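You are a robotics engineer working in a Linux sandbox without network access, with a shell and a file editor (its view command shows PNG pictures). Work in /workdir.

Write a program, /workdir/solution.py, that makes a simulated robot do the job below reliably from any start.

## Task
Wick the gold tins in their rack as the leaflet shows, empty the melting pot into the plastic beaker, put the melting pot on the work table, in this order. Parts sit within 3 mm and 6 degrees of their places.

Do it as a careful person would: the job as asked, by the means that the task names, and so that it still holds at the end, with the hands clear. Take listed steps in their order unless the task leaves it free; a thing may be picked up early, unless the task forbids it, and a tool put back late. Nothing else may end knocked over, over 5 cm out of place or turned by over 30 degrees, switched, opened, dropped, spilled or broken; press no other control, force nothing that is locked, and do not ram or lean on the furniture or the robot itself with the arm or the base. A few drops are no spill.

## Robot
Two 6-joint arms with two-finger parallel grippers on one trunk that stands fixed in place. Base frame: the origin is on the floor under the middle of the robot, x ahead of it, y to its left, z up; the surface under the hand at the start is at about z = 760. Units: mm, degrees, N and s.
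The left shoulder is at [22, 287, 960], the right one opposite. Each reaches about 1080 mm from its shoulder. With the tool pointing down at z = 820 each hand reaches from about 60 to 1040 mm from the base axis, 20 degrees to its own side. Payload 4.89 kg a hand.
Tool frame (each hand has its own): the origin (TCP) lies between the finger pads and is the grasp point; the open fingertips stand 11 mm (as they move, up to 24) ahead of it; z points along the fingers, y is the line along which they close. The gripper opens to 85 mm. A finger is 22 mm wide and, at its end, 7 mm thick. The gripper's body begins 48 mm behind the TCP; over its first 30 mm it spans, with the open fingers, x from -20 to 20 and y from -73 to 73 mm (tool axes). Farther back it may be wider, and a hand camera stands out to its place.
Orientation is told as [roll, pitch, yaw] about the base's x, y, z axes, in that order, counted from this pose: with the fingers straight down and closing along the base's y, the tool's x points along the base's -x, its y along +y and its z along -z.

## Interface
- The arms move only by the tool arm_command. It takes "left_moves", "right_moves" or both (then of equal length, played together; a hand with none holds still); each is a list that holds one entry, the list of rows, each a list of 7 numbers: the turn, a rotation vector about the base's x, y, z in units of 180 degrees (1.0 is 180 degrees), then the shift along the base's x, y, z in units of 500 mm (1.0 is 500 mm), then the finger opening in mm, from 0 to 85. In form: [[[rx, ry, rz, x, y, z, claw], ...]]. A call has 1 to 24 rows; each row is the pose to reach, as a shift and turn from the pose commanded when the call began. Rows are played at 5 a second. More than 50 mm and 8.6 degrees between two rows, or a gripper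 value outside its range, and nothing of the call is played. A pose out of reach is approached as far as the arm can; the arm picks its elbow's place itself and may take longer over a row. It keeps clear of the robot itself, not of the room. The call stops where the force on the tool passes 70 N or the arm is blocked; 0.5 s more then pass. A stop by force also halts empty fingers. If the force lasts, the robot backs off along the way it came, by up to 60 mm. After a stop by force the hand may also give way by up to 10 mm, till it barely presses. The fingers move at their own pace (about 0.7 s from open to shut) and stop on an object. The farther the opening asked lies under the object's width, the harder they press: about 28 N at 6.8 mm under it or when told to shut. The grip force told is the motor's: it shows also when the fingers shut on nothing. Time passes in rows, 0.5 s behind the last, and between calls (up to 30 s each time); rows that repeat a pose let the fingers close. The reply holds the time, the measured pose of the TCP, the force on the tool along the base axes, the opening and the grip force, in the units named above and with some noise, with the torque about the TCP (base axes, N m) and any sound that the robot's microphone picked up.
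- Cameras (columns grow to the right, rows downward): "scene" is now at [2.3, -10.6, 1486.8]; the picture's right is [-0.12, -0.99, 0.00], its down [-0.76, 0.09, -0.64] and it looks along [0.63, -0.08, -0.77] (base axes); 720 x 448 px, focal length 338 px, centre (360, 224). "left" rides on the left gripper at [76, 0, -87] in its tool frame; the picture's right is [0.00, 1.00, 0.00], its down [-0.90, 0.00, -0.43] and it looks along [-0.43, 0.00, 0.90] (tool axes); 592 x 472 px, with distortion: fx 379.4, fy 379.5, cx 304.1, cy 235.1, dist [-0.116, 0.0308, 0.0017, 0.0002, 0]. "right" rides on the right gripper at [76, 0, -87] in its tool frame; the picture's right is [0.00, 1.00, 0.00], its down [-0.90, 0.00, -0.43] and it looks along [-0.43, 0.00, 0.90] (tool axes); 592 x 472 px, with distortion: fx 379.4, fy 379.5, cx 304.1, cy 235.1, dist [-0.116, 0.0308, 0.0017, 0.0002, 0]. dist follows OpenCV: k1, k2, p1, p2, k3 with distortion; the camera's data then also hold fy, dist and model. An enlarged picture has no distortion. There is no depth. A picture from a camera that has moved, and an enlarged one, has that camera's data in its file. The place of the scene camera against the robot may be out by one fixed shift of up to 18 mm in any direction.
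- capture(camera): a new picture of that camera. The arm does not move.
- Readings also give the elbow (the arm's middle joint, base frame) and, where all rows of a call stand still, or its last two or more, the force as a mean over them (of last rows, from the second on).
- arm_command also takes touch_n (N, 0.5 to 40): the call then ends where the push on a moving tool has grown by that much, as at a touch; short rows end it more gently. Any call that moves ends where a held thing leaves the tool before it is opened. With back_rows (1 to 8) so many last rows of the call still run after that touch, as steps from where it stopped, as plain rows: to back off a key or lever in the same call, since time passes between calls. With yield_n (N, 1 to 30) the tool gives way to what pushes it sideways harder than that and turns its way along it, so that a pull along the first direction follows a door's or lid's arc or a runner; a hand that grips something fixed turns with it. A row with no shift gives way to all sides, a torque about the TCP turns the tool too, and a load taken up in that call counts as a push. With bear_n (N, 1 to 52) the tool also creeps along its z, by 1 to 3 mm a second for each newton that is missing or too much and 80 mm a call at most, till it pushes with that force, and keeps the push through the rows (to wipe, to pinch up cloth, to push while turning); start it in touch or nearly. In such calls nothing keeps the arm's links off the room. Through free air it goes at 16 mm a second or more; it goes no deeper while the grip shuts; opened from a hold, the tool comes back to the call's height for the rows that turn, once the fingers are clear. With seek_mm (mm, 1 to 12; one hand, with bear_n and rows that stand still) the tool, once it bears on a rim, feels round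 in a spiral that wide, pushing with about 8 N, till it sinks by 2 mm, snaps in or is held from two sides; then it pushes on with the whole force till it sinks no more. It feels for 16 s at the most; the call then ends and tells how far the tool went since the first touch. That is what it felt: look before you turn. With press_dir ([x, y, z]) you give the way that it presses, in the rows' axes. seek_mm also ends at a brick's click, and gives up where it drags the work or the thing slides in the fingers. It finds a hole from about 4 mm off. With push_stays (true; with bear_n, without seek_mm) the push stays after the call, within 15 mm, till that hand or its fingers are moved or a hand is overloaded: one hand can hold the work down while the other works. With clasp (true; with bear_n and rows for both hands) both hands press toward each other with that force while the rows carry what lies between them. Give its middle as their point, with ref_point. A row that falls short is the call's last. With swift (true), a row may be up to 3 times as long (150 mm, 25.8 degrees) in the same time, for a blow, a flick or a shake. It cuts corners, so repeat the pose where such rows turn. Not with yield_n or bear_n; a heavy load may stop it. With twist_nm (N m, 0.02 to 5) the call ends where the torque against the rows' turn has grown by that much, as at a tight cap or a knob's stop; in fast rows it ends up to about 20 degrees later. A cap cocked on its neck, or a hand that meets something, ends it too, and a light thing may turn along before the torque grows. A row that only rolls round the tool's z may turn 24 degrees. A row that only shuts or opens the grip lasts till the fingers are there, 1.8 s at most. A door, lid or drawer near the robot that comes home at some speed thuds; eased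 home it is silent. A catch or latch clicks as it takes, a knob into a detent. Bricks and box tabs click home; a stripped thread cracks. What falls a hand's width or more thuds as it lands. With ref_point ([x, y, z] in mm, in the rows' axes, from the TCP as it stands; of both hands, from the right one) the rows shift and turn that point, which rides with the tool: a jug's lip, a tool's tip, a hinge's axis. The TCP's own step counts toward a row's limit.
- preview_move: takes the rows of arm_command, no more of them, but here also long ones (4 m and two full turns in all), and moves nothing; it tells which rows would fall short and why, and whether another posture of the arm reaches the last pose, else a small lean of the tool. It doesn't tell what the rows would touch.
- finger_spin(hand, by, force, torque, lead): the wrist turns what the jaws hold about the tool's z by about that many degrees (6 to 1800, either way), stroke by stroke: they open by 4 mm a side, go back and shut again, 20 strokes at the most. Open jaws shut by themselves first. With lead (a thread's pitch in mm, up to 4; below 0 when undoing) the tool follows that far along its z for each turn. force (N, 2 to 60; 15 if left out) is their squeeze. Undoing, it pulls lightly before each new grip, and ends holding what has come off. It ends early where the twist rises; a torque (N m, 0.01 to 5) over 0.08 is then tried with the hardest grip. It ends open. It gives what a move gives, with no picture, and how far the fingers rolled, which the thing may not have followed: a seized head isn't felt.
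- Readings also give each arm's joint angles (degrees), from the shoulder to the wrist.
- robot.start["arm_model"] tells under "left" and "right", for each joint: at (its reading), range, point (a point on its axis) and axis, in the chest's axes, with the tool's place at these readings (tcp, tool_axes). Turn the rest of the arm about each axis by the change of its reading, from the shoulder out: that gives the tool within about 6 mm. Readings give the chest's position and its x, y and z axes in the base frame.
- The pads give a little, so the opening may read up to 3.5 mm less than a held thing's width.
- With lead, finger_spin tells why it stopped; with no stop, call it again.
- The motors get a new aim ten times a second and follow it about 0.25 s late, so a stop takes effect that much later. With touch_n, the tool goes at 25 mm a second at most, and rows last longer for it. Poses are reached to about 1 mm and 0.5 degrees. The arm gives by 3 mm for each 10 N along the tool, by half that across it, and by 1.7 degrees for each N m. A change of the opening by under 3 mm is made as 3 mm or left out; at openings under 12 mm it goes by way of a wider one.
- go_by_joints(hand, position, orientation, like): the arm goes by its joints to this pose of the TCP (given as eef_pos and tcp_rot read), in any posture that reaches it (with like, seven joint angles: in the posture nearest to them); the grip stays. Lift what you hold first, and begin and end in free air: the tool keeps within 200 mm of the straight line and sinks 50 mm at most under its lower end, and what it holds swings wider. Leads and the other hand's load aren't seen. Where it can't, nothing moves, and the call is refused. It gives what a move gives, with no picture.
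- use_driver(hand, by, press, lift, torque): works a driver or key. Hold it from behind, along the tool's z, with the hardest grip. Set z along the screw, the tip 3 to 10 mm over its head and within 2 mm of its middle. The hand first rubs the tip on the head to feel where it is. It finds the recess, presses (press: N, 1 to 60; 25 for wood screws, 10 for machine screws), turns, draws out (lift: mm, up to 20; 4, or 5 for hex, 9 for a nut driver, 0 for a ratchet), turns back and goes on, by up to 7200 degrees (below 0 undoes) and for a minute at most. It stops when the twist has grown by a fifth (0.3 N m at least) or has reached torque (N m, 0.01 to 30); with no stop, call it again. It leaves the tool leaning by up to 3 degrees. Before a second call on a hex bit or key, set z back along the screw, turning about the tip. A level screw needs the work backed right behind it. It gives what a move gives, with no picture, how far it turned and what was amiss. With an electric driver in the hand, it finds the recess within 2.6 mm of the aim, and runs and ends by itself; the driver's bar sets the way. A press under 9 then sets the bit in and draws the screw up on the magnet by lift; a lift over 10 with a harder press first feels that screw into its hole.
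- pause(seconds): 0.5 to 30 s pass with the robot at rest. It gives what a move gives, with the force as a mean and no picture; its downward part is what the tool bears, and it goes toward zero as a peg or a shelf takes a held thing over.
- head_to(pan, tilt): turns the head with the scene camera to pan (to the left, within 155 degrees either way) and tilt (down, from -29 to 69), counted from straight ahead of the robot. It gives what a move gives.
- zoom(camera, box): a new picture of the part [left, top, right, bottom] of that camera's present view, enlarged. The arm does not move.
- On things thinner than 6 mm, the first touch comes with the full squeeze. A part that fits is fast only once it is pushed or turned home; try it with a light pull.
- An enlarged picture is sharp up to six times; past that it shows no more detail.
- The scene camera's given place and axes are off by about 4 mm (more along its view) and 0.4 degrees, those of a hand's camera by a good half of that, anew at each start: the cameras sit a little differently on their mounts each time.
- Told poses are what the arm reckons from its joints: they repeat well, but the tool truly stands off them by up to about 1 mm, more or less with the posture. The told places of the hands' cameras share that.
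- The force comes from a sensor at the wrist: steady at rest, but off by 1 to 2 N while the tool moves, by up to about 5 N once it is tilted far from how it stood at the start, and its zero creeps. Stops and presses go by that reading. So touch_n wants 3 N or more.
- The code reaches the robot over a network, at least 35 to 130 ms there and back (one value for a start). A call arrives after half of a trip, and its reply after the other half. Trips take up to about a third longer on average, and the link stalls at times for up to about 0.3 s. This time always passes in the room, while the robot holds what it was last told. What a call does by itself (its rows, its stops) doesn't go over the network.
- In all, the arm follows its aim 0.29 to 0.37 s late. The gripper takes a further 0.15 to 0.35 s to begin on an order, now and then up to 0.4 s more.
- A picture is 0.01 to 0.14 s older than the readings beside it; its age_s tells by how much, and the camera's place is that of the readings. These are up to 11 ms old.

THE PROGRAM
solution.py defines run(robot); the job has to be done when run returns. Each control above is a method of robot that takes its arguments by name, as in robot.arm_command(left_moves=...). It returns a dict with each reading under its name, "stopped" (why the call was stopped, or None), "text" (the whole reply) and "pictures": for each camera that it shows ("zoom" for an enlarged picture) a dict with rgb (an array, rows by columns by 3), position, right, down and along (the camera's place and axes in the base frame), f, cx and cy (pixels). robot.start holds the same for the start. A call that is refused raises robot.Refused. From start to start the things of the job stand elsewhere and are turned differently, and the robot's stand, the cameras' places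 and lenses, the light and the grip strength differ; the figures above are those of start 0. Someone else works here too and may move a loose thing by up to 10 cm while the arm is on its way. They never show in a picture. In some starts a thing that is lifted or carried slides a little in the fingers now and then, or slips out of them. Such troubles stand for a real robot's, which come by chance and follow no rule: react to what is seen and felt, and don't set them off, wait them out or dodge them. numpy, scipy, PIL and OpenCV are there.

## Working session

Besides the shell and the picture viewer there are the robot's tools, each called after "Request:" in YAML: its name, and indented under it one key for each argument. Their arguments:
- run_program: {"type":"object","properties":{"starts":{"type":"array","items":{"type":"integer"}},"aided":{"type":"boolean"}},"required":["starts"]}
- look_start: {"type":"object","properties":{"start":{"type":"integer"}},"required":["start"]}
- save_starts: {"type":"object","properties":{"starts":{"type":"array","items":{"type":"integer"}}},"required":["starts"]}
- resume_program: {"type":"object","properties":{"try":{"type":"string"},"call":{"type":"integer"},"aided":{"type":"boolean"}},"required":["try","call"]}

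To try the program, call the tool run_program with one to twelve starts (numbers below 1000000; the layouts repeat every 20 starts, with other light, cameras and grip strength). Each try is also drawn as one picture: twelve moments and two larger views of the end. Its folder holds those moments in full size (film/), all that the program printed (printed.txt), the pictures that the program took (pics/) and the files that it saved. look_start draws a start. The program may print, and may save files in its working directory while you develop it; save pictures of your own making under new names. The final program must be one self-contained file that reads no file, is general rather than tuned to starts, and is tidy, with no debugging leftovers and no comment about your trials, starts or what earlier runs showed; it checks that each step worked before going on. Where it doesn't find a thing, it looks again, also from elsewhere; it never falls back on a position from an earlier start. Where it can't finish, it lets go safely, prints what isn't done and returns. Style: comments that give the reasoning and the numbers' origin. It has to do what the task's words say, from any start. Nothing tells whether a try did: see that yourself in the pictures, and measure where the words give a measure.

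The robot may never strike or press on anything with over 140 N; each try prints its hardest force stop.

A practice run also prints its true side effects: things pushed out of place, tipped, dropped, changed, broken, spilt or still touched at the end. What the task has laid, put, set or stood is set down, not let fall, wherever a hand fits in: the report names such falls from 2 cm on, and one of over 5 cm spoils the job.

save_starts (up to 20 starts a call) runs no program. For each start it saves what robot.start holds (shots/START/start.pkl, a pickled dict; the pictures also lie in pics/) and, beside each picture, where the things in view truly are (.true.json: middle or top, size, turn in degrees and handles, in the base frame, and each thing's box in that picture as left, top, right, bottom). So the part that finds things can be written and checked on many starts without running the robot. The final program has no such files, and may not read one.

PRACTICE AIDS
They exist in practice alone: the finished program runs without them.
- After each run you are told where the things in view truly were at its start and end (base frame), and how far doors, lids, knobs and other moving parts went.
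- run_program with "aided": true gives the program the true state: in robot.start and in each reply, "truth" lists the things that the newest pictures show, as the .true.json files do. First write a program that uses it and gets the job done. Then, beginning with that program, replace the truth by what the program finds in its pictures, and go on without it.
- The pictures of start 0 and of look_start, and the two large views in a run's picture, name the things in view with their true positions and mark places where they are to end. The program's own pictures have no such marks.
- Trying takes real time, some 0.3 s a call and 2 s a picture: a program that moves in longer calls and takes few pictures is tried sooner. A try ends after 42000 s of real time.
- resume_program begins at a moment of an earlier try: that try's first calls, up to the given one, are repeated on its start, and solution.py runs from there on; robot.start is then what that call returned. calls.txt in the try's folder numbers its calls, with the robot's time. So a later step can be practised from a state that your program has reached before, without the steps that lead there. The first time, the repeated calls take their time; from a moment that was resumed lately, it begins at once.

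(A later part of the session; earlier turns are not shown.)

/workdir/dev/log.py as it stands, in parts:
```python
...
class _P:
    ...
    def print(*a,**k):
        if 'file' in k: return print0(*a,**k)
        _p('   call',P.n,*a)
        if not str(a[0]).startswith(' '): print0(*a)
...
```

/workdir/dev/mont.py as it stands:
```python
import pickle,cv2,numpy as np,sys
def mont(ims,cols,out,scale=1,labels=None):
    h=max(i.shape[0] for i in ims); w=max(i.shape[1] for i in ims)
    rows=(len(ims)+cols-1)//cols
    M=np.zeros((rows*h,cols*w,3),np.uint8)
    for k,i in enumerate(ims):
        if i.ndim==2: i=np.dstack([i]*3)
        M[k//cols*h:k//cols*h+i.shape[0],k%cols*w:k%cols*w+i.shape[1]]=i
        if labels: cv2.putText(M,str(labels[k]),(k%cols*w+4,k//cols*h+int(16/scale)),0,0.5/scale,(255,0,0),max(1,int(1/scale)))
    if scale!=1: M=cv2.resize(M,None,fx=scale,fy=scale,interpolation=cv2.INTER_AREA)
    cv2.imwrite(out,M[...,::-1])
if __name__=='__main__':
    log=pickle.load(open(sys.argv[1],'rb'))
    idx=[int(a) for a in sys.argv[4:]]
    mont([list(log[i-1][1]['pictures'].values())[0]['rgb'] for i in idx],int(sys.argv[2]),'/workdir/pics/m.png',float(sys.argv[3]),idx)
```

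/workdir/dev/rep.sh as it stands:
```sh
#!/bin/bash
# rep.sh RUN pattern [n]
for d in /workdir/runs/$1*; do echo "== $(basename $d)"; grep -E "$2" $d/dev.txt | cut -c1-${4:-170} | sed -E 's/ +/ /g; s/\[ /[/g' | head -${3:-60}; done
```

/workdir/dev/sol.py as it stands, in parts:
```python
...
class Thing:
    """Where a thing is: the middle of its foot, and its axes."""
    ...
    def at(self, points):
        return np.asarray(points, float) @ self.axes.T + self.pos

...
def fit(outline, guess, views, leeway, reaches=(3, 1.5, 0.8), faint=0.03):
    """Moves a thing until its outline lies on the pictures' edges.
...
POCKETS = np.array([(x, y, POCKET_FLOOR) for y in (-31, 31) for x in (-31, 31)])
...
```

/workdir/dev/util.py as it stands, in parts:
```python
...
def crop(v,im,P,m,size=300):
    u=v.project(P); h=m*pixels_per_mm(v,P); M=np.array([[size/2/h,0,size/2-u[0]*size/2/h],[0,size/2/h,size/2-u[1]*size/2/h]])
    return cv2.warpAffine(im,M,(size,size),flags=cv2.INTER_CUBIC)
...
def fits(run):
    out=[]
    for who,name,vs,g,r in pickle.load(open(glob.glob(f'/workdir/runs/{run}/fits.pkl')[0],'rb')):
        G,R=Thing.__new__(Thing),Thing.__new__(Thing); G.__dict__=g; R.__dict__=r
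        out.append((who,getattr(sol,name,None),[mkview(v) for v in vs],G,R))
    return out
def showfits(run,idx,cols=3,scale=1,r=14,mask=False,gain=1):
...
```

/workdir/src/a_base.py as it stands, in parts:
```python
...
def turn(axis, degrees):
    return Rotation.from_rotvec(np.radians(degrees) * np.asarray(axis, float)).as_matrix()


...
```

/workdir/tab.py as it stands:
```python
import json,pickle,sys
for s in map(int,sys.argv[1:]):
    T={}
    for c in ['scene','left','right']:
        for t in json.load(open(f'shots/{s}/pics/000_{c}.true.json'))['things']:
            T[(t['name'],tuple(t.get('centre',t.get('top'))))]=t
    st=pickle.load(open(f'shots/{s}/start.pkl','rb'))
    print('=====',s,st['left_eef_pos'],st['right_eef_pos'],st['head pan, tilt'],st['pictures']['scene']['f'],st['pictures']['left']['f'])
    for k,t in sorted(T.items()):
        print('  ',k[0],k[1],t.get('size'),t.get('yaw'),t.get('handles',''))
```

```bash
cd /workdir && ls runs && dev/rep.sh 019 "." 200 150 | tail -75
```

```text
002_start1
003_start0
004_start0
005_start0
006_start0
007_start0
008_start0
009_start0
010_start22
010_start26
011_start24
011_start25
011_start27
011_start29
011_start32
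011_start33
011_start35
011_start37
012_start0
013_start0
014_start0
014_start2
015_start0
015_start2
016_start0
016_start2
017_start0
017_start2
018_start2
019_start2
114 t391 note wick_outline [442.53 -202.84 771.62] d [-0.37 0.96 -0.54] rot [0. 0. 0.] s0.53
115 t391 note wick_outline [443.6 -198.81 780.63] d [-0.3 -0.01 1.46] rot [0. 0. 0.] s0.66
116 t391 note wick_outline [502.64 -185.23 779.13] d [-0.26 0.57 -0.04] rot [0. 0. 0.] s0.59
117 t391 note wick_outline [473.73 -87.44 779.76] d [-0.17 -0.64 0.59] rot [0. 0. 0.] s0.46
118 t391 note wick_outline [419.43 -101.09 779.26] d [0.53 -0.29 0.09] rot [0. 0. 0.] s0.45
119 t391 note wick_outline [471.08 -44.7 778.72] d [-0.82 0.1 -0.44] rot [0. 0. 0.] s0.45
120 t391 note wick_outline [411.39 -60.15 780.13] d [-0.51 -0.35 0.96] rot [0. 0. 0.] s0.63
121 t394 fetch wick_outline [476.63 -85.96 772.99] d [0.11 0.96 0. ] rot [0. 0. 0.] s0.24
 call 224 lost a wick has been moved [476.6 -87.5 893.9]
122 t412 note wick_outline [419.46 -101.35 772.77] d [-0.14 0.15 0.61] rot [0. 0. 0.] s0.89
123 t412 note wick_outline [475.99 -86.97 772.96] d [-0.61 0.53 0.79] rot [0. 0. 0.] s0.43
124 t412 note wick_outline [505.42 -190.43 770.47] d [-0.18 0.07 -1.69] rot [0. 0. 0.] s0.50
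125 t412 note wick_outline [441.8 -205.59 769.81] d [0.2 -0.09 -2.35] rot [0. 0. 0.] s0.47
126 t412 note wick_outline [443.25 -198.81 780.46] d [-0.35 0.69 1.3 ] rot [0. 0. 0.] s0.66
127 t412 note wick_outline [473.46 -87.38 780.21] d [-1.14 -0.88 1.04] rot [0. 0. 0.] s0.44
128 t412 note wick_outline [505.22 -190.48 780.2 ] d [-0.38 0.02 1.03] rot [0. 0. 0.] s0.48
129 t412 note wick_outline [417.77 -97.3 778.11] d [0.17 0.2 -1.05] rot [0. 0. 0.] s0.57
130 t412 note wick_outline [410.65 -60.27 780.14] d [1.05 0.23 0.98] rot [0. 0. 0.] s0.54
131 t412 note wick_outline [471.02 -44.74 779.28] d [-0.58 -0.24 0.11] rot [0. 0. 0.] s0.48
132 t416 fetch wick_outline [476.09 -86.22 772.96] d [0.1 0.75 0. ] rot [0. 0. 0.] s0.19
 call 235 lost a wick has been moved [476.1 -87.4 893.9]
133 t434 note wick_outline [419.3 -101.08 773.15] d [0.2 -0.68 0.98] rot [0. 0. 0.] s0.89
134 t434 note wick_outline [474.5 -86.36 773.01] d [-0.6 0.04 0.85] rot [0. 0. 0.] s0.59
135 t434 note wick_outline [442.12 -205.92 770.28] d [0.02 -0.52 -1.88] rot [0. 0. 0.] s0.48
136 t434 note wick_outline [506.6 -191.12 769.1 ] d [0.5 -0.72 -3.06] rot [0. 0. 0.] s0.41
137 t434 note wick_outline [443.47 -199.16 780.27] d [0.37 0.24 1.11] rot [0. 0. 0.] s0.63
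138 t434 note wick_outline [475.17 -87.38 779.42] d [1.07 -0.98 0.25] rot [0. 0. 0.] s0.44
139 t434 note wick_outline [419.3 -101.07 773.21] d [0.2 -0.67 -5.96] rot [0. 0. 0.] s0.89
140 t434 note wick_outline [502.29 -185.86 778.97] d [-0.81 0.54 -0.2 ] rot [0. 0. 0.] s0.61
141 t434 note wick_outline [409.32 -59.22 779.02] d [0.22 0.18 -0.15] rot [0. 0. 0.] s0.44
142 t437 fetch wick_outline [474.44 -85.88 773.01] d [-0.06 0.48 0. ] rot [0. 0. 0.] s0.51
 call 246 lost a wick has been moved [474.8 -86.7 893.8]
143 t455 note wick_outline [419.36 -101.37 772.7 ] d [0.56 -0.67 0.53] rot [0. 0. 0.] s0.89
144 t455 note wick_outline [476.97 -87.3 772.13] d [0.17 -0.6 -0.04] rot [0. 0. 0.] s0.48
145 t455 note wick_outline [442.22 -206.13 769.56] d [0.42 -0.43 -2.6 ] rot [0. 0. 0.] s0.53
146 t455 note wick_outline [505.32 -189.96 771.28] d [-0.48 0.74 -0.89] rot [0. 0. 0.] s0.48
147 t455 note wick_outline [443.31 -199.28 779.92] d [-0.49 0.42 0.75] rot [0. 0. 0.] s0.65
148 t455 note wick_outline [502.43 -185.47 778.97] d [-0.37 0.23 -0.19] rot [0. 0. 0.] s0.63
149 t455 note wick_outline [419.17 -101.2 779.09] d [0.37 -0.5 -0.07] rot [0. 0. 0.] s0.47
150 t455 note wick_outline [473.59 -87.78 779.14] d [-0.21 -1.08 -0.03] rot [0. 0. 0.] s0.48
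151 t455 note wick_outline [470.69 -45.17 779.67] d [-0.11 -0.47 0.51] rot [0. 0. 0.] s0.54
152 t458 fetch wick_outline [477.29 -85.86 772.13] d [0.32 1.44 0. ] rot [0. 0. 0.] s0.25
 call 257 lost a wick has been moved [477.1 -87.9 893. ]
153 t476 note wick_outline [419.35 -101.27 772.66] d [0.25 -0.37 0.5 ] rot [0. 0. 0.] s0.90
154 t476 note wick_outline [474.25 -86.49 772.99] d [-0.85 0.41 0.83] rot [0. 0. 0.] s0.64
155 t476 note wick_outline [505.16 -190.6 772.08] d [0.06 0.3 -0.09] rot [0. 0. 0.] s0.44
156 t476 note wick_outline [445.05 -202.38 773.56] d [0.95 1.52 1.39] rot [0. 0. 0.] s0.57
157 t476 note wick_outline [442.65 -203.06 777.66] d [-0.45 0.84 -1.51] rot [0. 0. 0.] s0.57
158 t476 note wick_outline [505.04 -190.29 780.79] d [-0.06 0.61 1.63] rot [0. 0. 0.] s0.53
159 t476 note wick_outline [419.31 -101.2 779.58] d [0.21 -0.3 0.42] rot [0. 0. 0.] s0.46
160 t476 note wick_outline [473.76 -87.12 778.29] d [-0.34 -0.22 -0.88] rot [0. 0. 0.] s0.42
161 t476 note wick_outline [411.91 -59.11 781.89] d [-0.19 -0.21 2.72] rot [0. 0. 0.] s0.53
162 t476 note wick_outline [470.14 -45.01 780.71] d [0.04 -0.11 1.55] rot [0. 0. 0.] s0.53
163 t480 fetch wick_outline [474.29 -85.71 772.99] d [0.04 0.78 0. ] rot [0. 0. 0.] s0.50
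 call 268 lost a wick has been moved [474.6 -86.8 893.9]
164 t497 note wick_outline [419.25 -101.24 772.92] d [-0.35 -0.44 0.75] rot [0. 0. 0.] s0.88
165 t497 note wick_outline [474.38 -86.24 772.96] d [-1.22 0.56 0.79] rot [0. 0. 0.] s0.64
166 t497 note wick_outline [442.36 -206.14 769.99] d [0.76 -0.34 -2.17] rot [0. 0. 0.] s0.48
167 t497 note wick_outline [505.25 -191.06 773.66] d [-0.35 -0.26 1.5 ] rot [0. 0. 0.] s0.47
168 t497 note wick_outline [419.24 -101.21 773.15] d [0.64 -0.41 -6.02] rot [0. 0. 0.] s0.86
169 t497 note wick_outline [473.03 -88.08 779.59] d [-0.57 -1.28 0.42] rot [0. 0. 0.] s0.44
170 t497 note wick_outline [443.31 -199.14 780.26] d [-0.29 0.66 1.1 ] rot [0. 0. 0.] s0.64
171 t497 note wick_outline [502.41 -185.81 779.34] d [-0.19 -0.01 0.17] rot [0. 0. 0.] s0.63
172 t497 note wick_outline [470.5 -45.37 781.77] d [-0.1 -0.57 2.6 ] rot [0. 0. 0.] s0.61
173 t497 note wick_outline [412.07 -60.59 779.99] d [-0.53 -0.79 0.82] rot [0. 0. 0.] s0.52
174 t501 fetch wick_outline [474.38 -85.78 772.96] d [0.01 0.46 0. ] rot [0. 0. 0.] s0.51
 call 279 lost a wick has been moved [474.7 -86.8 893.9]
175 t519 note wick_outline [419.51 -101.4 772.9 ] d [-0.19 -0.6 0.73] rot [0. 0. 0.] s0.89
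176 t519 note wick_outline [476.41 -87.25 772.13] d [-0.29 -0.45 -0.04] rot [0. 0. 0.] s0.43
177 t519 note wick_outline [442.03 -202.08 772.56] d [-0.67 0.72 0.39] rot [0. 0. 0.] s0.58
178 t519 note wick_outline [505.52 -190.53 770.5 ] d [-0.18 0.27 -1.67] rot [0. 0. 0.] s0.51
179 t519 note wick_outline [444.27 -202.04 778.45] d [1.57 0.76 -0.71] rot [0. 0. 0.] s0.62
180 t519 note wick_outline [419.33 -101.14 779.58] d [0.63 -0.34 0.41] rot [0. 0. 0.] s0.46
181 t519 note wick_outline [473.37 -88.09 779.79] d [-0.33 -1.29 0.62] rot [0. 0. 0.] s0.49
182 t519 note wick_outline [505.18 -189.96 781.02] d [-0.52 0.84 1.86] rot [0. 0. 0.] s0.52
```

```bash
cd /workdir/dev && python3 -c "
from util import *
showfits('019_start2',[50,65,89,91,99],cols=3,scale=0.8,mask=True)
"
```

```text
(no output)
```

View /workdir/pics/m.png

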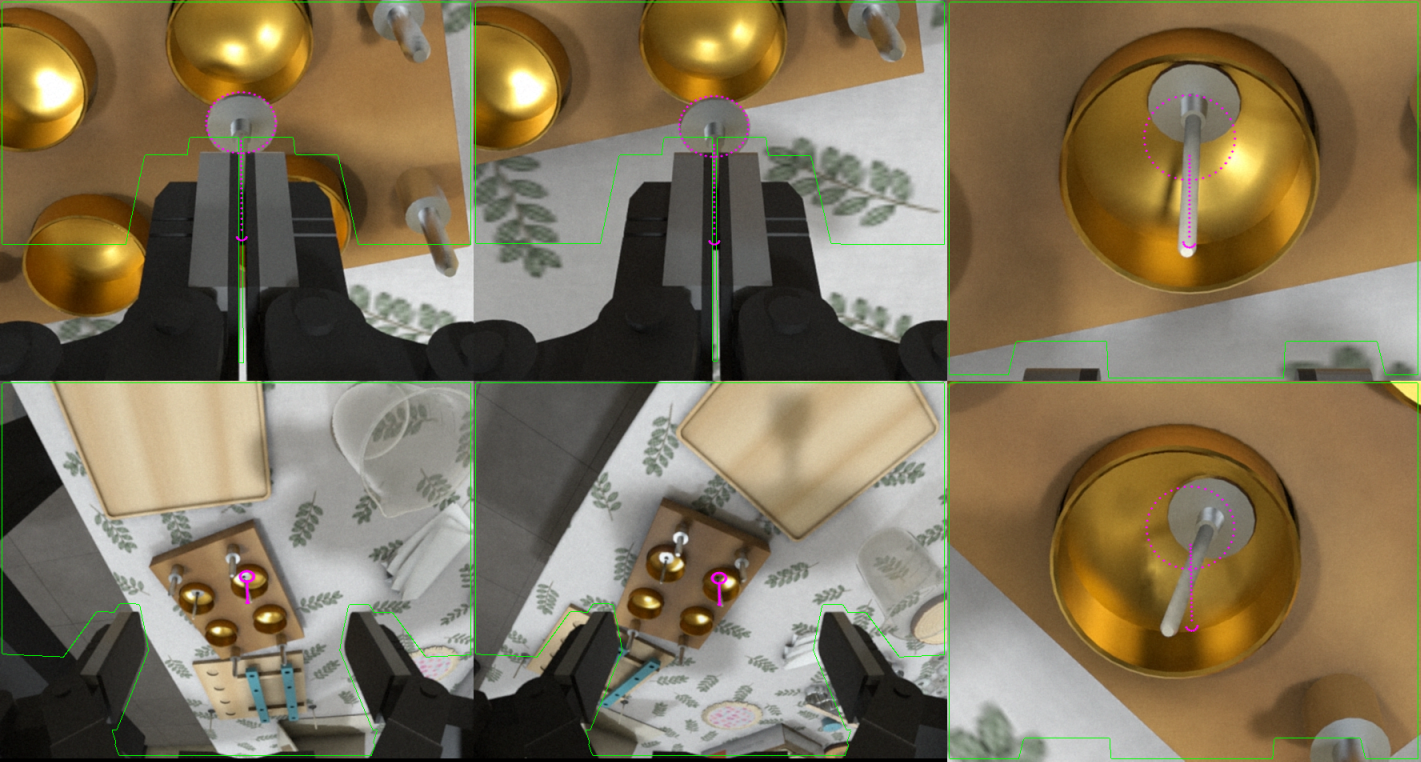

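```bash
cd /workdir && dev/rep.sh 019 "^(4[4-9]|[5-9][0-9]|10[0-3]) |call" 200 150 | sed -n 1,100p
```

```text
== 019_start2
 call 27 grip 37.4 8.3 [30 0 0]
 call 37 put tin [-0.5 0.3 9.7] [-0.2 -0.2 -0.1] [0.1 -0.4 0.8] 37.4 10.3 [75. -0.5 0.3]
 call 47 grip 36.7 6.3 [75 0 0]
 call 57 put tin [0.1 -0.5 10.2] [-0.2 0.3 4.7] [-0.1 -0.4 0.6] 36.7 5.2 [60. -0.1 0.4]
 call 68 put tin [0.5 0.3 10.8] [-0.1 0.2 0.3] [-0.8 0.3 0.8] 36.7 5.0 [60. -8.6 1.2]
 call 78 grip 37.4 10.3 [60 0 0]
 call 88 put tin [0.3 -0.1 10. ] [0.4 -0.4 0.2] [-0.3 0.2 0.6] 37.4 10.4 [60. -0.5 0.1]
 call 98 grip 37.4 7.4 [60 0 0]
 call 108 put tin [-1. -0.3 10.1] [0.2 0.2 5.2] [0. 0.5 0.7] 37.4 7.4 [60. -0.7 0. ]
 call 119 put tin [-0.9 -0.5 10. ] [0.3 0.3 4.7] [-0.1 0.7 0.4] 37.4 6.7 [60. -5. -0.7]
 call 130 put tin [0.3 -0. 10.5] [-0.1 -0.1 2. ] [-0.4 0.5 0.7] 37.4 6.8 [60. -11.8 -1.2]
44 t260 note wick_outline [361.32 -346.09 758.34] d [0.32 -0.09 -1.82] rot [0. 0. 0.] s0.80
45 t260 note wick_outline [541.36 -419.65 758.12] d [0.36 -0.65 -2.05] rot [0. 0. 0.] s0.68
46 t260 note wick_outline [507.09 -189.21 776.66] d [0.09 -0.21 -2.51] rot [0. 0. 0.] s0.46
47 t260 note wick_outline [444.56 -202.05 779.24] d [-1.44 -0.05 0.08] rot [0. 0. 0.] s0.51
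48 t268 fetch wick_outline [541.88 -309.99 759.04] d [0.08 0.33 0. ] rot [0. 0. 0.] s0.68
 call 155 grip 2.3 32.6 [0 0 0]
49 t281 measure_rack FILLED_RACK_OUTLINE [456.96 -123.8 759.04] d [0.3 0.18 -0.52] rot [0. 0. -0.1] s0.95
50 t281 measure_held wick_outline [0.44 -0.01 52.26] d [0.33 -0.01 0. ] rot [0. 0. 0.] s0.62
51 t281 measure_held wick_outline [-9.41 -0.26 52.26] d [0.48 -0.26 0. ] rot [0. 0. 0.] s0.35
52 t281 measure_held wick_outline [-8.8 -0.89 58.26] d [1.09 -0.89 0. ] rot [0. 0. 0.] s0.39
53 t281 measure_held wick_outline [-5.43 -0.77 52.26] d [-0.54 -0.77 0. ] rot [0. 0. 0.] s0.41
54 t281 measure_held wick_outline [-2.49 -0.19 58.26] d [2.4 -0.19 0. ] rot [0. 0. 0.] s0.53
55 t281 measure_held wick_outline [0.44 -0.01 52.26] d [0.33 -0.01 0. ] rot [0. 0. 0.] s0.62
56 t281 measure_held wick_outline [-2.49 -0.22 58.26] d [-2.6 -0.22 0. ] rot [0. 0. 0.] s0.52
57 t281 measure_held wick_outline [4.75 0.26 52.26] d [-0.36 0.26 0. ] rot [0. 0. 0.] s0.50
58 t281 measure_held wick_outline [4.13 -0.27 58.26] d [-0.98 -0.27 0. ] rot [0. 0. 0.] s0.35
59 t281 measure_held wick_outline [9.97 0.21 52.26] d [-0.14 0.21 0. ] rot [0. 0. 0.] s0.30
60 t281 measure_held wick_outline [10.65 0.1 58.26] d [0.54 0.1 0. ] rot [0. 0. 0.] s0.39
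 call 165 put wick [0.1 -0.4 8.3] [-0.3 -0.3 -0. ] [0.7 0.2 0.5] 2.3 33.0 [0. -0.1 0. ]
61 t297 measure_rack FILLED_RACK_OUTLINE [457.16 -123.88 759.26] d [0.2 -0.08 0.21] rot [0. 0. 0.] s0.92
62 t297 inspect wick_outline [419.94 -101.08 772.26] d [0.02 -0.34 0. ] rot [0. 0. 0.] s0.94
63 t300 fetch wick_outline [360.98 -346.27 758.34] d [-0.34 -0.18 0. ] rot [0. 0. 0.] s0.63
 call 175 grip 2.3 33.2 [0 0 0]
64 t313 measure_rack FILLED_RACK_OUTLINE [456.74 -123.64 759. ] d [-0.42 0.24 -0.26] rot [0. 0. 0.] s0.90
65 t313 measure_held wick_outline [0.12 -0.2 51.46] d [-0.69 -0.2 0. ] rot [0. 0. 0.] s0.54
66 t313 measure_held wick_outline [-9.64 -0.24 51.46] d [-0.45 -0.24 0. ] rot [0. 0. 0.] s0.62
67 t313 measure_held wick_outline [-10.26 -0.2 57.46] d [-1.08 -0.2 0. ] rot [0. 0. 0.] s0.65
68 t313 measure_held wick_outline [0.11 -0.31 51.46] d [4.3 -0.31 0. ] rot [0. 0. 0.] s0.39
69 t313 measure_held wick_outline [-2.9 0.26 57.46] d [1.29 0.26 0. ] rot [0. 0. 0.] s0.62
70 t313 measure_held wick_outline [0.12 -0.2 51.46] d [-0.69 -0.2 0. ] rot [0. 0. 0.] s0.54
71 t313 measure_held wick_outline [1.36 -0.92 57.46] d [0.54 -0.92 0. ] rot [0. 0. 0.] s0.43
72 t313 measure_held wick_outline [5.46 0.16 51.46] d [-0.35 0.16 0. ] rot [0. 0. 0.] s0.33
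73 t313 measure_held wick_outline [5.08 0.14 57.46] d [-0.73 0.14 0. ] rot [0. 0. 0.] s0.39
74 t313 measure_held wick_outline [10.87 0.05 51.46] d [0.06 0.05 0. ] rot [0. 0. 0.] s0.34
75 t313 measure_held wick_outline [11.56 -0.03 57.46] d [0.75 -0.03 0. ] rot [0. 0. 0.] s0.52
76 t315 measure_rack FILLED_RACK_OUTLINE [457.01 -123.74 759.14] d [0.27 -0.1 0.14] rot [0. 0. 0.] s0.91
77 t315 measure_held wick_outline [-10.04 0.09 57.46] d [0.22 0.29 0. ] rot [0. 0. 0.] s0.35
78 t315 measure_held wick_outline [-21.22 -1.07 57.46] d [-0.96 -0.87 0. ] rot [0. 0. 0.] s0.06
79 t315 measure_held wick_outline [-20.33 -0.36 63.46] d [-0.07 -0.16 0. ] rot [0. 0. 0.] s0.24
80 t315 measure_held wick_outline [-14.47 0.66 57.46] d [0.79 0.86 0. ] rot [0. 0. 0.] s0.12
81 t315 measure_held wick_outline [-15.67 -0. 63.46] d [-0.4 0.2 0. ] rot [0. 0. 0.] s0.29
82 t315 measure_held wick_outline [-10.04 0.09 57.46] d [0.22 0.29 0. ] rot [0. 0. 0.] s0.35
83 t315 measure_held wick_outline [-10.78 -1.24 63.46] d [-0.52 -1.04 0. ] rot [0. 0. 0.] s0.18
84 t315 measure_held wick_outline [-2.92 -0.29 57.46] d [2.34 -0.09 0. ] rot [0. 0. 0.] s0.43
85 t315 measure_held wick_outline [-5.9 -0.39 63.46] d [-0.64 -0.19 0. ] rot [0. 0. 0.] s0.59
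86 t315 measure_held wick_outline [-2.87 -0.27 57.46] d [-2.6 -0.07 0. ] rot [0. 0. 0.] s0.47
87 t315 measure_held wick_outline [0.85 0.36 63.46] d [1.11 0.56 0. ] rot [0. 0. 0.] s0.35
 call 188 put wick [0.5 -0.1 8.9] [-0.4 0.2 -8. ] [0.9 0. -0.3] 2.3 32.3 [0. -0.1 0. ]
88 t332 measure_rack FILLED_RACK_OUTLINE [457.06 -123.75 759.14] d [0.05 -0.01 -0.01] rot [0. 0. -0.] s0.93
89 t332 inspect wick_outline [480.36 -86.74 772.14] d [0.18 -0.24 0. ] rot [0. 0. 0.] s0.50
 call 192 lost a wick isn't where it was put [473.9 -86.2 897.8]
90 t348 note wick_outline [419.46 -101.31 772.79] d [-0.44 -0.11 0.62] rot [0. 0. 0.] s0.89
91 t348 note wick_outline [477.36 -87.2 773.04] d [-0.54 0. 0.88] rot [0. 0. 0.] s0.43
92 t348 note wick_outline [505.22 -190.19 771.45] d [-0.68 1.01 -0.72] rot [0. 0. 0.] s0.49
93 t348 note wick_outline [442.63 -206. 770.09] d [0.73 -0.8 -2.08] rot [0. 0. 0.] s0.53
94 t348 note wick_outline [443.32 -199.18 780.09] d [0.42 0.02 0.92] rot [0. 0. 0.] s0.62
95 t348 note wick_outline [473.9 -87.44 780.91] d [-0. -0.24 1.74] rot [0. 0. 0.] s0.42
96 t348 note wick_outline [505.06 -189.94 781.15] d [0.16 0.26 1.98] rot [0. 0. 0.] s0.54
97 t348 note wick_outline [417.93 -98.39 776.94] d [0.03 -0.19 -2.22] rot [0. 0. 0.] s0.59
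98 t348 note wick_outline [409.34 -60.39 779.15] d [0.44 -0.19 -0.01] rot [0. 0. 0.] s0.47
99 t351 fetch wick_outline [477.86 -86.11 773.04] d [0.5 1.09 0. ] rot [0. 0. 0.] s0.25
 call 202 lost a wick has been moved [477.5 -87.3 893.9]
100 t369 note wick_outline [419.48 -101.22 772.8 ] d [-0.02 0.08 0.63] rot [0. 0. 0.] s0.90
101 t369 note wick_outline [475.55 -86.79 771.48] d [-0.95 -0.49 -0.68] rot [0. 0. 0.] s0.53
102 t369 note wick_outline [505.61 -190.56 772.1 ] d [0.11 -0.26 -0.07] rot [0. 0. 0.] s0.47
103 t369 note wick_outline [442.16 -201.94 772.14] d [-0.34 1.36 -0.03] rot [0. 0. 0.] s0.53
 call 213 lost a wick has been moved [475.9 -86.8 892. ]
 call 224 lost a wick has been moved [476.6 -87.5 893.9]
 call 235 lost a wick has been moved [476.1 -87.4 893.9]
 call 246 lost a wick has been moved [474.8 -86.7 893.8]
 call 257 lost a wick has been moved [477.1 -87.9 893. ]
 call 268 lost a wick has been moved [474.6 -86.8 893.9]
 call 279 lost a wick has been moved [474.7 -86.8 893.9]
 call 290 lost a wick has been moved [476.7 -87.8 893.1]
 call 301 lost a wick has been moved [475.3 -86.6 894.2]
 call 312 lost a wick has been moved [475.5 -86.7 894.2]
 call 323 lost a wick has been moved [475.4 -86.8 894.3]
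Traceback (most recent call last):
```

```bash
cd /workdir && ls runs/019_start2 | head -20; ls runs/019_start2/film | head -20; grep -il wick runs/019_start2/*.txt runs/019_start2/*.json 2>/dev/null; python3 tab.py 2 | head -40
```

```text
calls.txt
dev.txt
film
film.png
fits.pkl
pics
printed.txt
solution.py
00_0s.png
01_31s.png
02_66s.png
03_94s.png
04_121s.png
05_150s.png
06_201s.png
07_253s.png
08_317s.png
09_400s.png
10_494s.png
11_605s.png
runs/019_start2/dev.txt
runs/019_start2/printed.txt
===== 2 [546.2, 126.3, 1158.0] [473.0, -392.1, 1183.4] [-1.0, 48.4] 269.3 379.4
   gold tealight tin (400.0, 41.0, 773.0) [38.0, 38.0, 19.0] -93.0 
   gold tealight tin (403.0, 113.0, 773.0) [38.0, 38.0, 19.0] -93.0 
   gold tealight tin (482.0, 117.0, 773.0) [38.0, 38.0, 19.0] -7.0 
   gold tealight tin (484.0, 30.0, 773.0) [38.0, 38.0, 19.0] -35.0 
   melting pot (793.0, 225.0, 864.0) [124.0, 289.0, 65.0] -103.0 [[710.0, 244.0, 891.0]]
   plastic beaker (602.0, 47.0, 805.0) [73.0, 71.0, 91.0] -24.0 
   tabbed wick (360.0, -401.0, 780.0) [15.0, 15.0, 40.0] -155.0 
   tabbed wick (361.0, -346.0, 780.0) [15.0, 15.0, 40.0] 150.0 
   tabbed wick (541.0, -419.0, 780.0) [15.0, 15.0, 40.0] -138.0 
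   tabbed wick (541.0, -310.0, 780.0) [15.0, 15.0, 40.0] 57.0 
   tin board (437.0, 75.0, 764.0) [160.0, 160.0, 8.0] -93.0 
   wick bar (455.0, -335.0, 779.0) [164.0, 16.0, 8.0] -90.0 
   wick bar (505.0, -335.0, 779.0) [164.0, 16.0, 8.0] -90.0 
   wick board (450.0, -335.0, 767.0) [180.0, 160.0, 15.0] -90.0 
   wicking rack (457.0, -124.0, 790.0) [172.0, 116.0, 61.0] -77.0 
   work table (765.0, -423.0, 760.0) [1225.0, 870.0] -90.0 
```

```bash
cd /workdir/dev && python3 -c "
from util import *
showfits('019_start2',[77,62,48,63,121,142],cols=3,scale=0.8,mask=False,r=8)
"
```

```text
(no output)
```

View /workdir/pics/m.png

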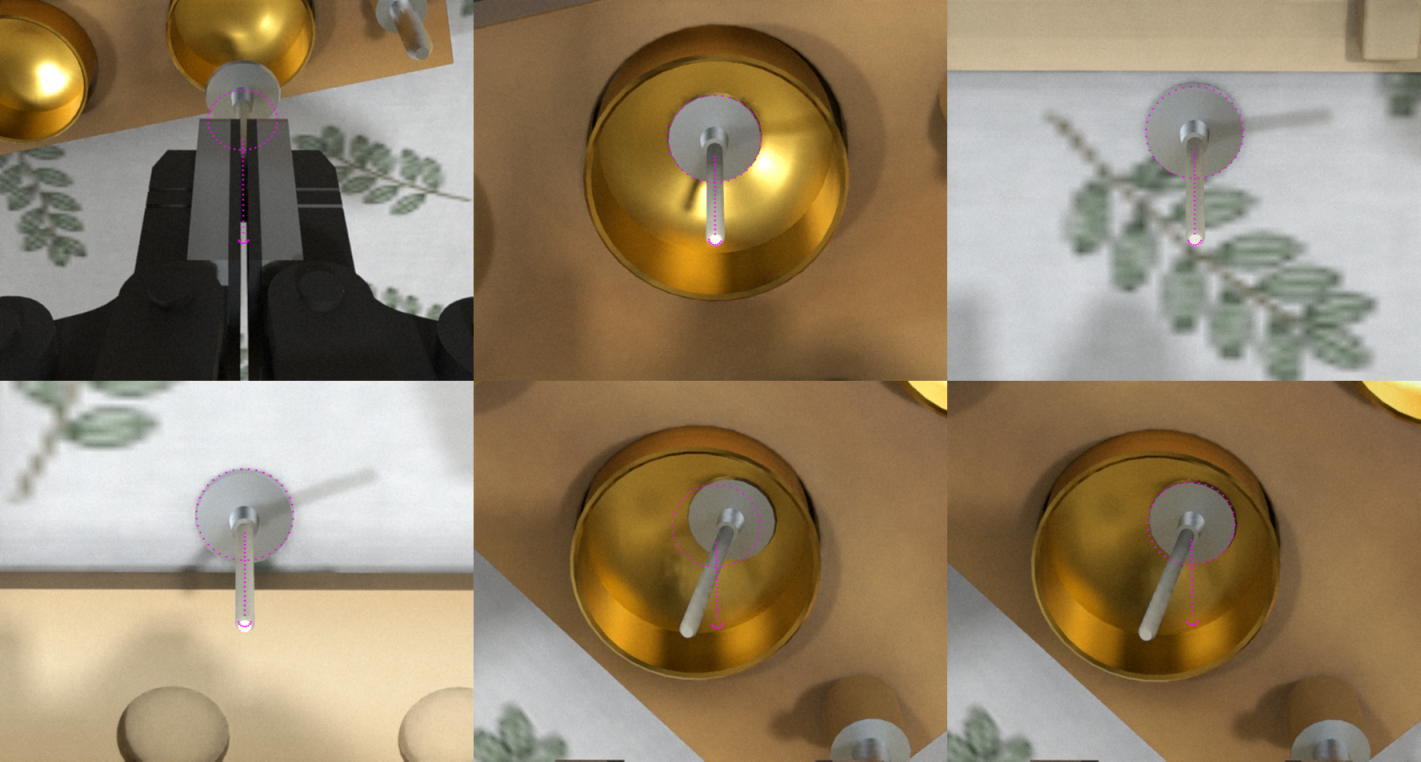

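```bash
cd /workdir/dev && python3 -c "
from util import *
F=fits('019_start2')
vs=[F[i][2][0] for i in (89,99,121,142,163)]+F[91][2]
rack=F[88][4]
best=None
for dx in (-3,0,3):
  for t in (0,10,20):
    g=Thing([474+dx,-86,773],turn([0,1,0],t))
    r=fit(wick_outline,g,vs,(4,4,3,10,10,0),(5,2.5,1.2,.8))
    print(r.pos,r.axes[:,2],r.tilt,r.support)
print(rack.at(POCKETS))
"; python3 -c "
from PIL import Image
im=Image.open('/workdir/runs/019_start2/film.png'); print(im.size)
w,h=im.size
im.crop((0,int(h*0.55),w,h)).save('/workdir/pics/m.png')"
```

```text
[473.91 -86.32 774.55] [-0.13  0.01  0.99] 7.336624130954195 0.4926590538336052
[473.68 -86.16 774.27] [ 0.19 -0.02  0.98] 10.904090929742448 0.8594771241830066
[473.68 -86.16 774.28] [ 0.19 -0.02  0.98] 10.902254868316325 0.8611111111111112
[473.83 -86.13 774.01] [ 0.13 -0.02  0.99] 7.584114749140092 0.6764705882352942
[473.68 -86.16 774.28] [ 0.19 -0.02  0.98] 10.90230539043591 0.8578431372549019
[473.68 -86.16 774.27] [ 0.19 -0.02  0.98] 10.901880120510251 0.8578431372549019
[473.68 -86.16 774.28] [ 0.19 -0.02  0.98] 10.901744246104027 0.8611111111111112
[473.68 -86.16 774.27] [ 0.19 -0.02  0.98] 10.903183070525454 0.8627450980392157
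[473.91 -86.23 774.81] [0.38 0.02 0.93] 22.125203743450353 0.4803921568627451
[[ 494.31 -146.87  771.14]
 [ 480.18  -86.5   771.14]
 [ 433.94 -161.    771.14]
 [ 419.81 -100.63  771.14]]
(1280, 1000)
```

View /workdir/pics/m.png

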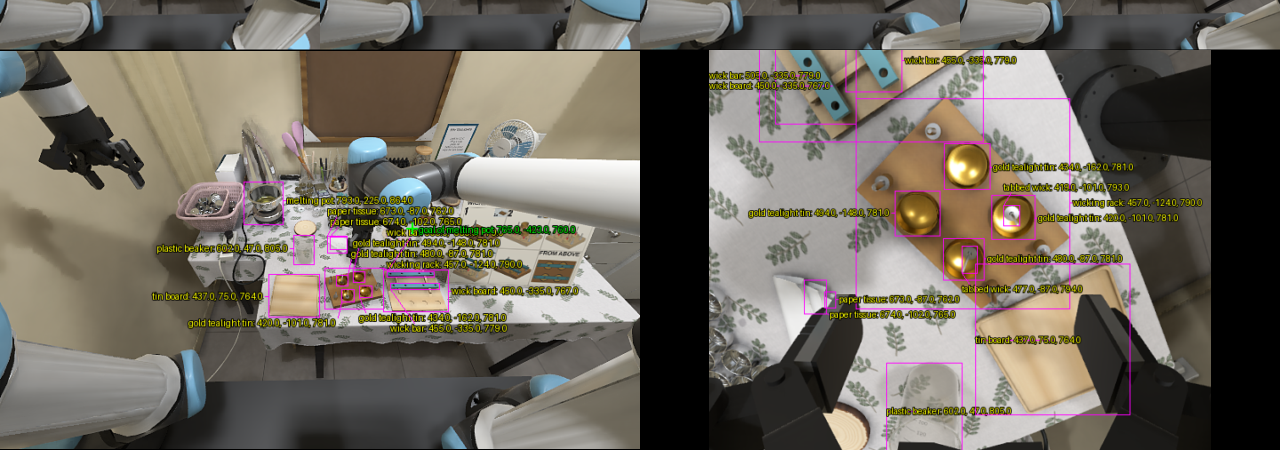

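```bash
cd /workdir && sed -n 28,60p runs/019_start2/calls.txt | cut -c1-260
```

```text
28 74.0 s arm_command
29 74.1 s capture
30 75.0 s zoom
31 77.2 s arm_command
32 78.5 s arm_command
33 79.8 s arm_command
34 81.1 s arm_command
35 82.5 s arm_command
36 83.8 s arm_command
37 86.8 s arm_command
38 88.7 s arm_command
39 91.0 s arm_command
40 91.1 s capture
41 91.3 s zoom
42 94.1 s arm_command
43 94.2 s zoom
44 96.3 s arm_command
45 99.4 s arm_command
46 101.9 s arm_command
47 104.3 s arm_command
48 107.1 s arm_command
49 107.2 s capture
50 107.4 s zoom
51 109.5 s arm_command
52 110.8 s arm_command
53 112.1 s arm_command
54 113.5 s arm_command
55 114.8 s arm_command
56 116.1 s arm_command
57 118.3 s arm_command
58 121.0 s arm_command
59 122.4 s arm_command
60 122.5 s capture
```

```bash
cd /workdir && dev/rep.sh 019 "^([0-9]|[1-3][0-9]|4[0-3]) " 200 150
```

```text
== 019_start2
0 t38 note tin_outline [483.44 30.03 764.01] d [0.32 -0.91 0.01] rot [0. 0. 0.] s0.81
1 t38 note tin_outline [482.77 117.24 763.05] d [0.9 0.06 -0.96] rot [0. 0. 0.] s0.88
2 t38 note tin_outline [403.39 112.71 763.81] d [0.27 0.52 -0.2 ] rot [0. 0. 0.] s0.90
3 t38 note tin_outline [399.77 41.01 764.12] d [0.39 0.07 0.12] rot [0. 0. 0.] s0.83
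4 t38 find_pot POT_OUTLINE [842.6 213.63 892.99] d [0.41 1.03 0.99] rot [0. 0. 0.7] s0.66
12 t61 fetch tin_outline [483.53 30.3 764.01] d [0.09 0.28 0. ] rot [0. 0. 0.] s0.85
13 t74 measure_rack RACK_OUTLINE [465.88 -122.86 760.53] d [-0.12 0.14 0.53] rot [0. 0. -0.1] s0.30
14 t74 measure_rack RACK_OUTLINE [456.92 -123.84 759.59] d [0.92 1.16 -0.41] rot [0. 0. -0.8] s0.78
15 t74 measure_rack RACK_OUTLINE [478.65 -154.97 763.95] d [-1.35 -1.97 3.95] rot [0. 0. 1.3] s0.25
16 t74 measure_held held_tin_outline [-0.15 -0.1 32.91] d [-0.15 -0.1 0.12] rot [0.3 0.5 -0. ] s1.00
17 t91 measure_rack RACK_OUTLINE [456.56 -123.94 759.68] d [-0.36 -0.1 0.09] rot [0. 0. -0.1] s0.85
18 t91 inspect tin_outline [433.43 -161.74 771.53] d [-0.01 -0.55 -0.16] rot [-0.8 0.2 -0. ] s0.80
19 t94 fetch tin_outline [400.03 40.8 764.12] d [0.26 -0.22 0. ] rot [0. 0. 0.] s0.78
20 t107 measure_rack RACK_OUTLINE [456.9 -123.93 759.28] d [0.34 0.01 -0.4 ] rot [0. 0. 0.1] s0.84
21 t107 measure_held held_tin_outline [-0.97 -0.1 33.74] d [-0.82 -0.1 0.46] rot [0.3 0.3 -0. ] s1.00
22 t122 measure_rack RACK_OUTLINE [456.83 -124.26 759.62] d [-0.06 -0.33 0.34] rot [0. 0. -0.] s0.82
23 t122 measure_held held_tin_outline [0.73 -0.32 32.85] d [1.7 -0.22 -0.89] rot [0.8 8.4 0. ] s0.96
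24 t139 measure_rack RACK_OUTLINE [456.67 -123.97 759.42] d [-0.16 0.29 -0.2 ] rot [0. 0. -0.] s0.89
25 t139 inspect tin_outline [493.86 -147.63 771.66] d [-0.07 -0.57 0.23] rot [-0.5 0.1 -0. ] s0.74
26 t142 fetch tin_outline [402.95 112.83 763.81] d [-0.44 0.11 0. ] rot [0. 0. 0.] s0.90
27 t155 measure_rack FILLED_RACK_OUTLINE [456.94 -123.75 759.65] d [0.27 0.22 0.23] rot [0. 0. 0.] s0.84
28 t155 measure_held held_tin_outline [-1.01 -0.01 32.88] d [-0.6 -0.01 -0.21] rot [0.1 0.5 -0. ] s1.00
29 t171 measure_rack FILLED_RACK_OUTLINE [456.64 -123.91 759.45] d [-0.3 -0.16 -0.2 ] rot [0. 0. -0.] s0.89
30 t171 inspect tin_outline [420.06 -100.81 770.91] d [0.7 0.02 -0.54] rot [0.1 0.3 0. ] s0.78
31 t174 fetch tin_outline [482.49 117.53 763.05] d [-0.28 0.29 0. ] rot [0. 0. 0.] s0.92
32 t187 measure_rack FILLED_RACK_OUTLINE [456.69 -124.07 759.72] d [0.05 -0.16 0.26] rot [0. 0. 0.] s0.84
33 t187 measure_held held_tin_outline [0.17 -0. 32.27] d [-0.61 -0. -0.58] rot [0.2 0.3 -0. ] s1.00
34 t202 measure_rack FILLED_RACK_OUTLINE [456.74 -124.09 759.5 ] d [0.05 -0.02 -0.21] rot [0. 0. -0.] s0.84
35 t202 measure_held held_tin_outline [0.99 0.12 32.07] d [0.82 0.12 -0.2 ] rot [-0.7 4.3 -0. ] s1.00
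36 t217 measure_rack FILLED_RACK_OUTLINE [456.78 -123.96 759.62] d [0.03 0.13 0.12] rot [0. 0. 0.] s0.81
37 t217 measure_held held_tin_outline [2.57 0.28 31.17] d [1.58 0.16 -0.9 ] rot [-0.5 6.8 -0. ] s1.00
38 t233 measure_rack FILLED_RACK_OUTLINE [456.66 -123.99 759.57] d [-0.12 -0.02 -0.05] rot [0. 0. 0.] s0.92
39 t233 inspect tin_outline [479.79 -86.79 771.19] d [0.07 -0.09 -0.38] rot [-0.2 0.4 0. ] s0.74
40 t260 note BAR_OUTLINE [455.42 -335.32 773.63] d [0.42 -1.32 -0.54] rot [0. 0. -0.] s0.80
41 t260 note BAR_OUTLINE [505.38 -335.61 773.63] d [0.38 0.39 -0.53] rot [0. 0. -0.] s0.80
42 t260 note wick_outline [541.8 -310.32 759.04] d [-0.2 -0.32 -1.12] rot [0. 0. 0.] s0.85
43 t260 note wick_outline [360.22 -401.47 757.89] d [0.22 -0.47 -2.27] rot [0. 0. 0.] s0.72
```

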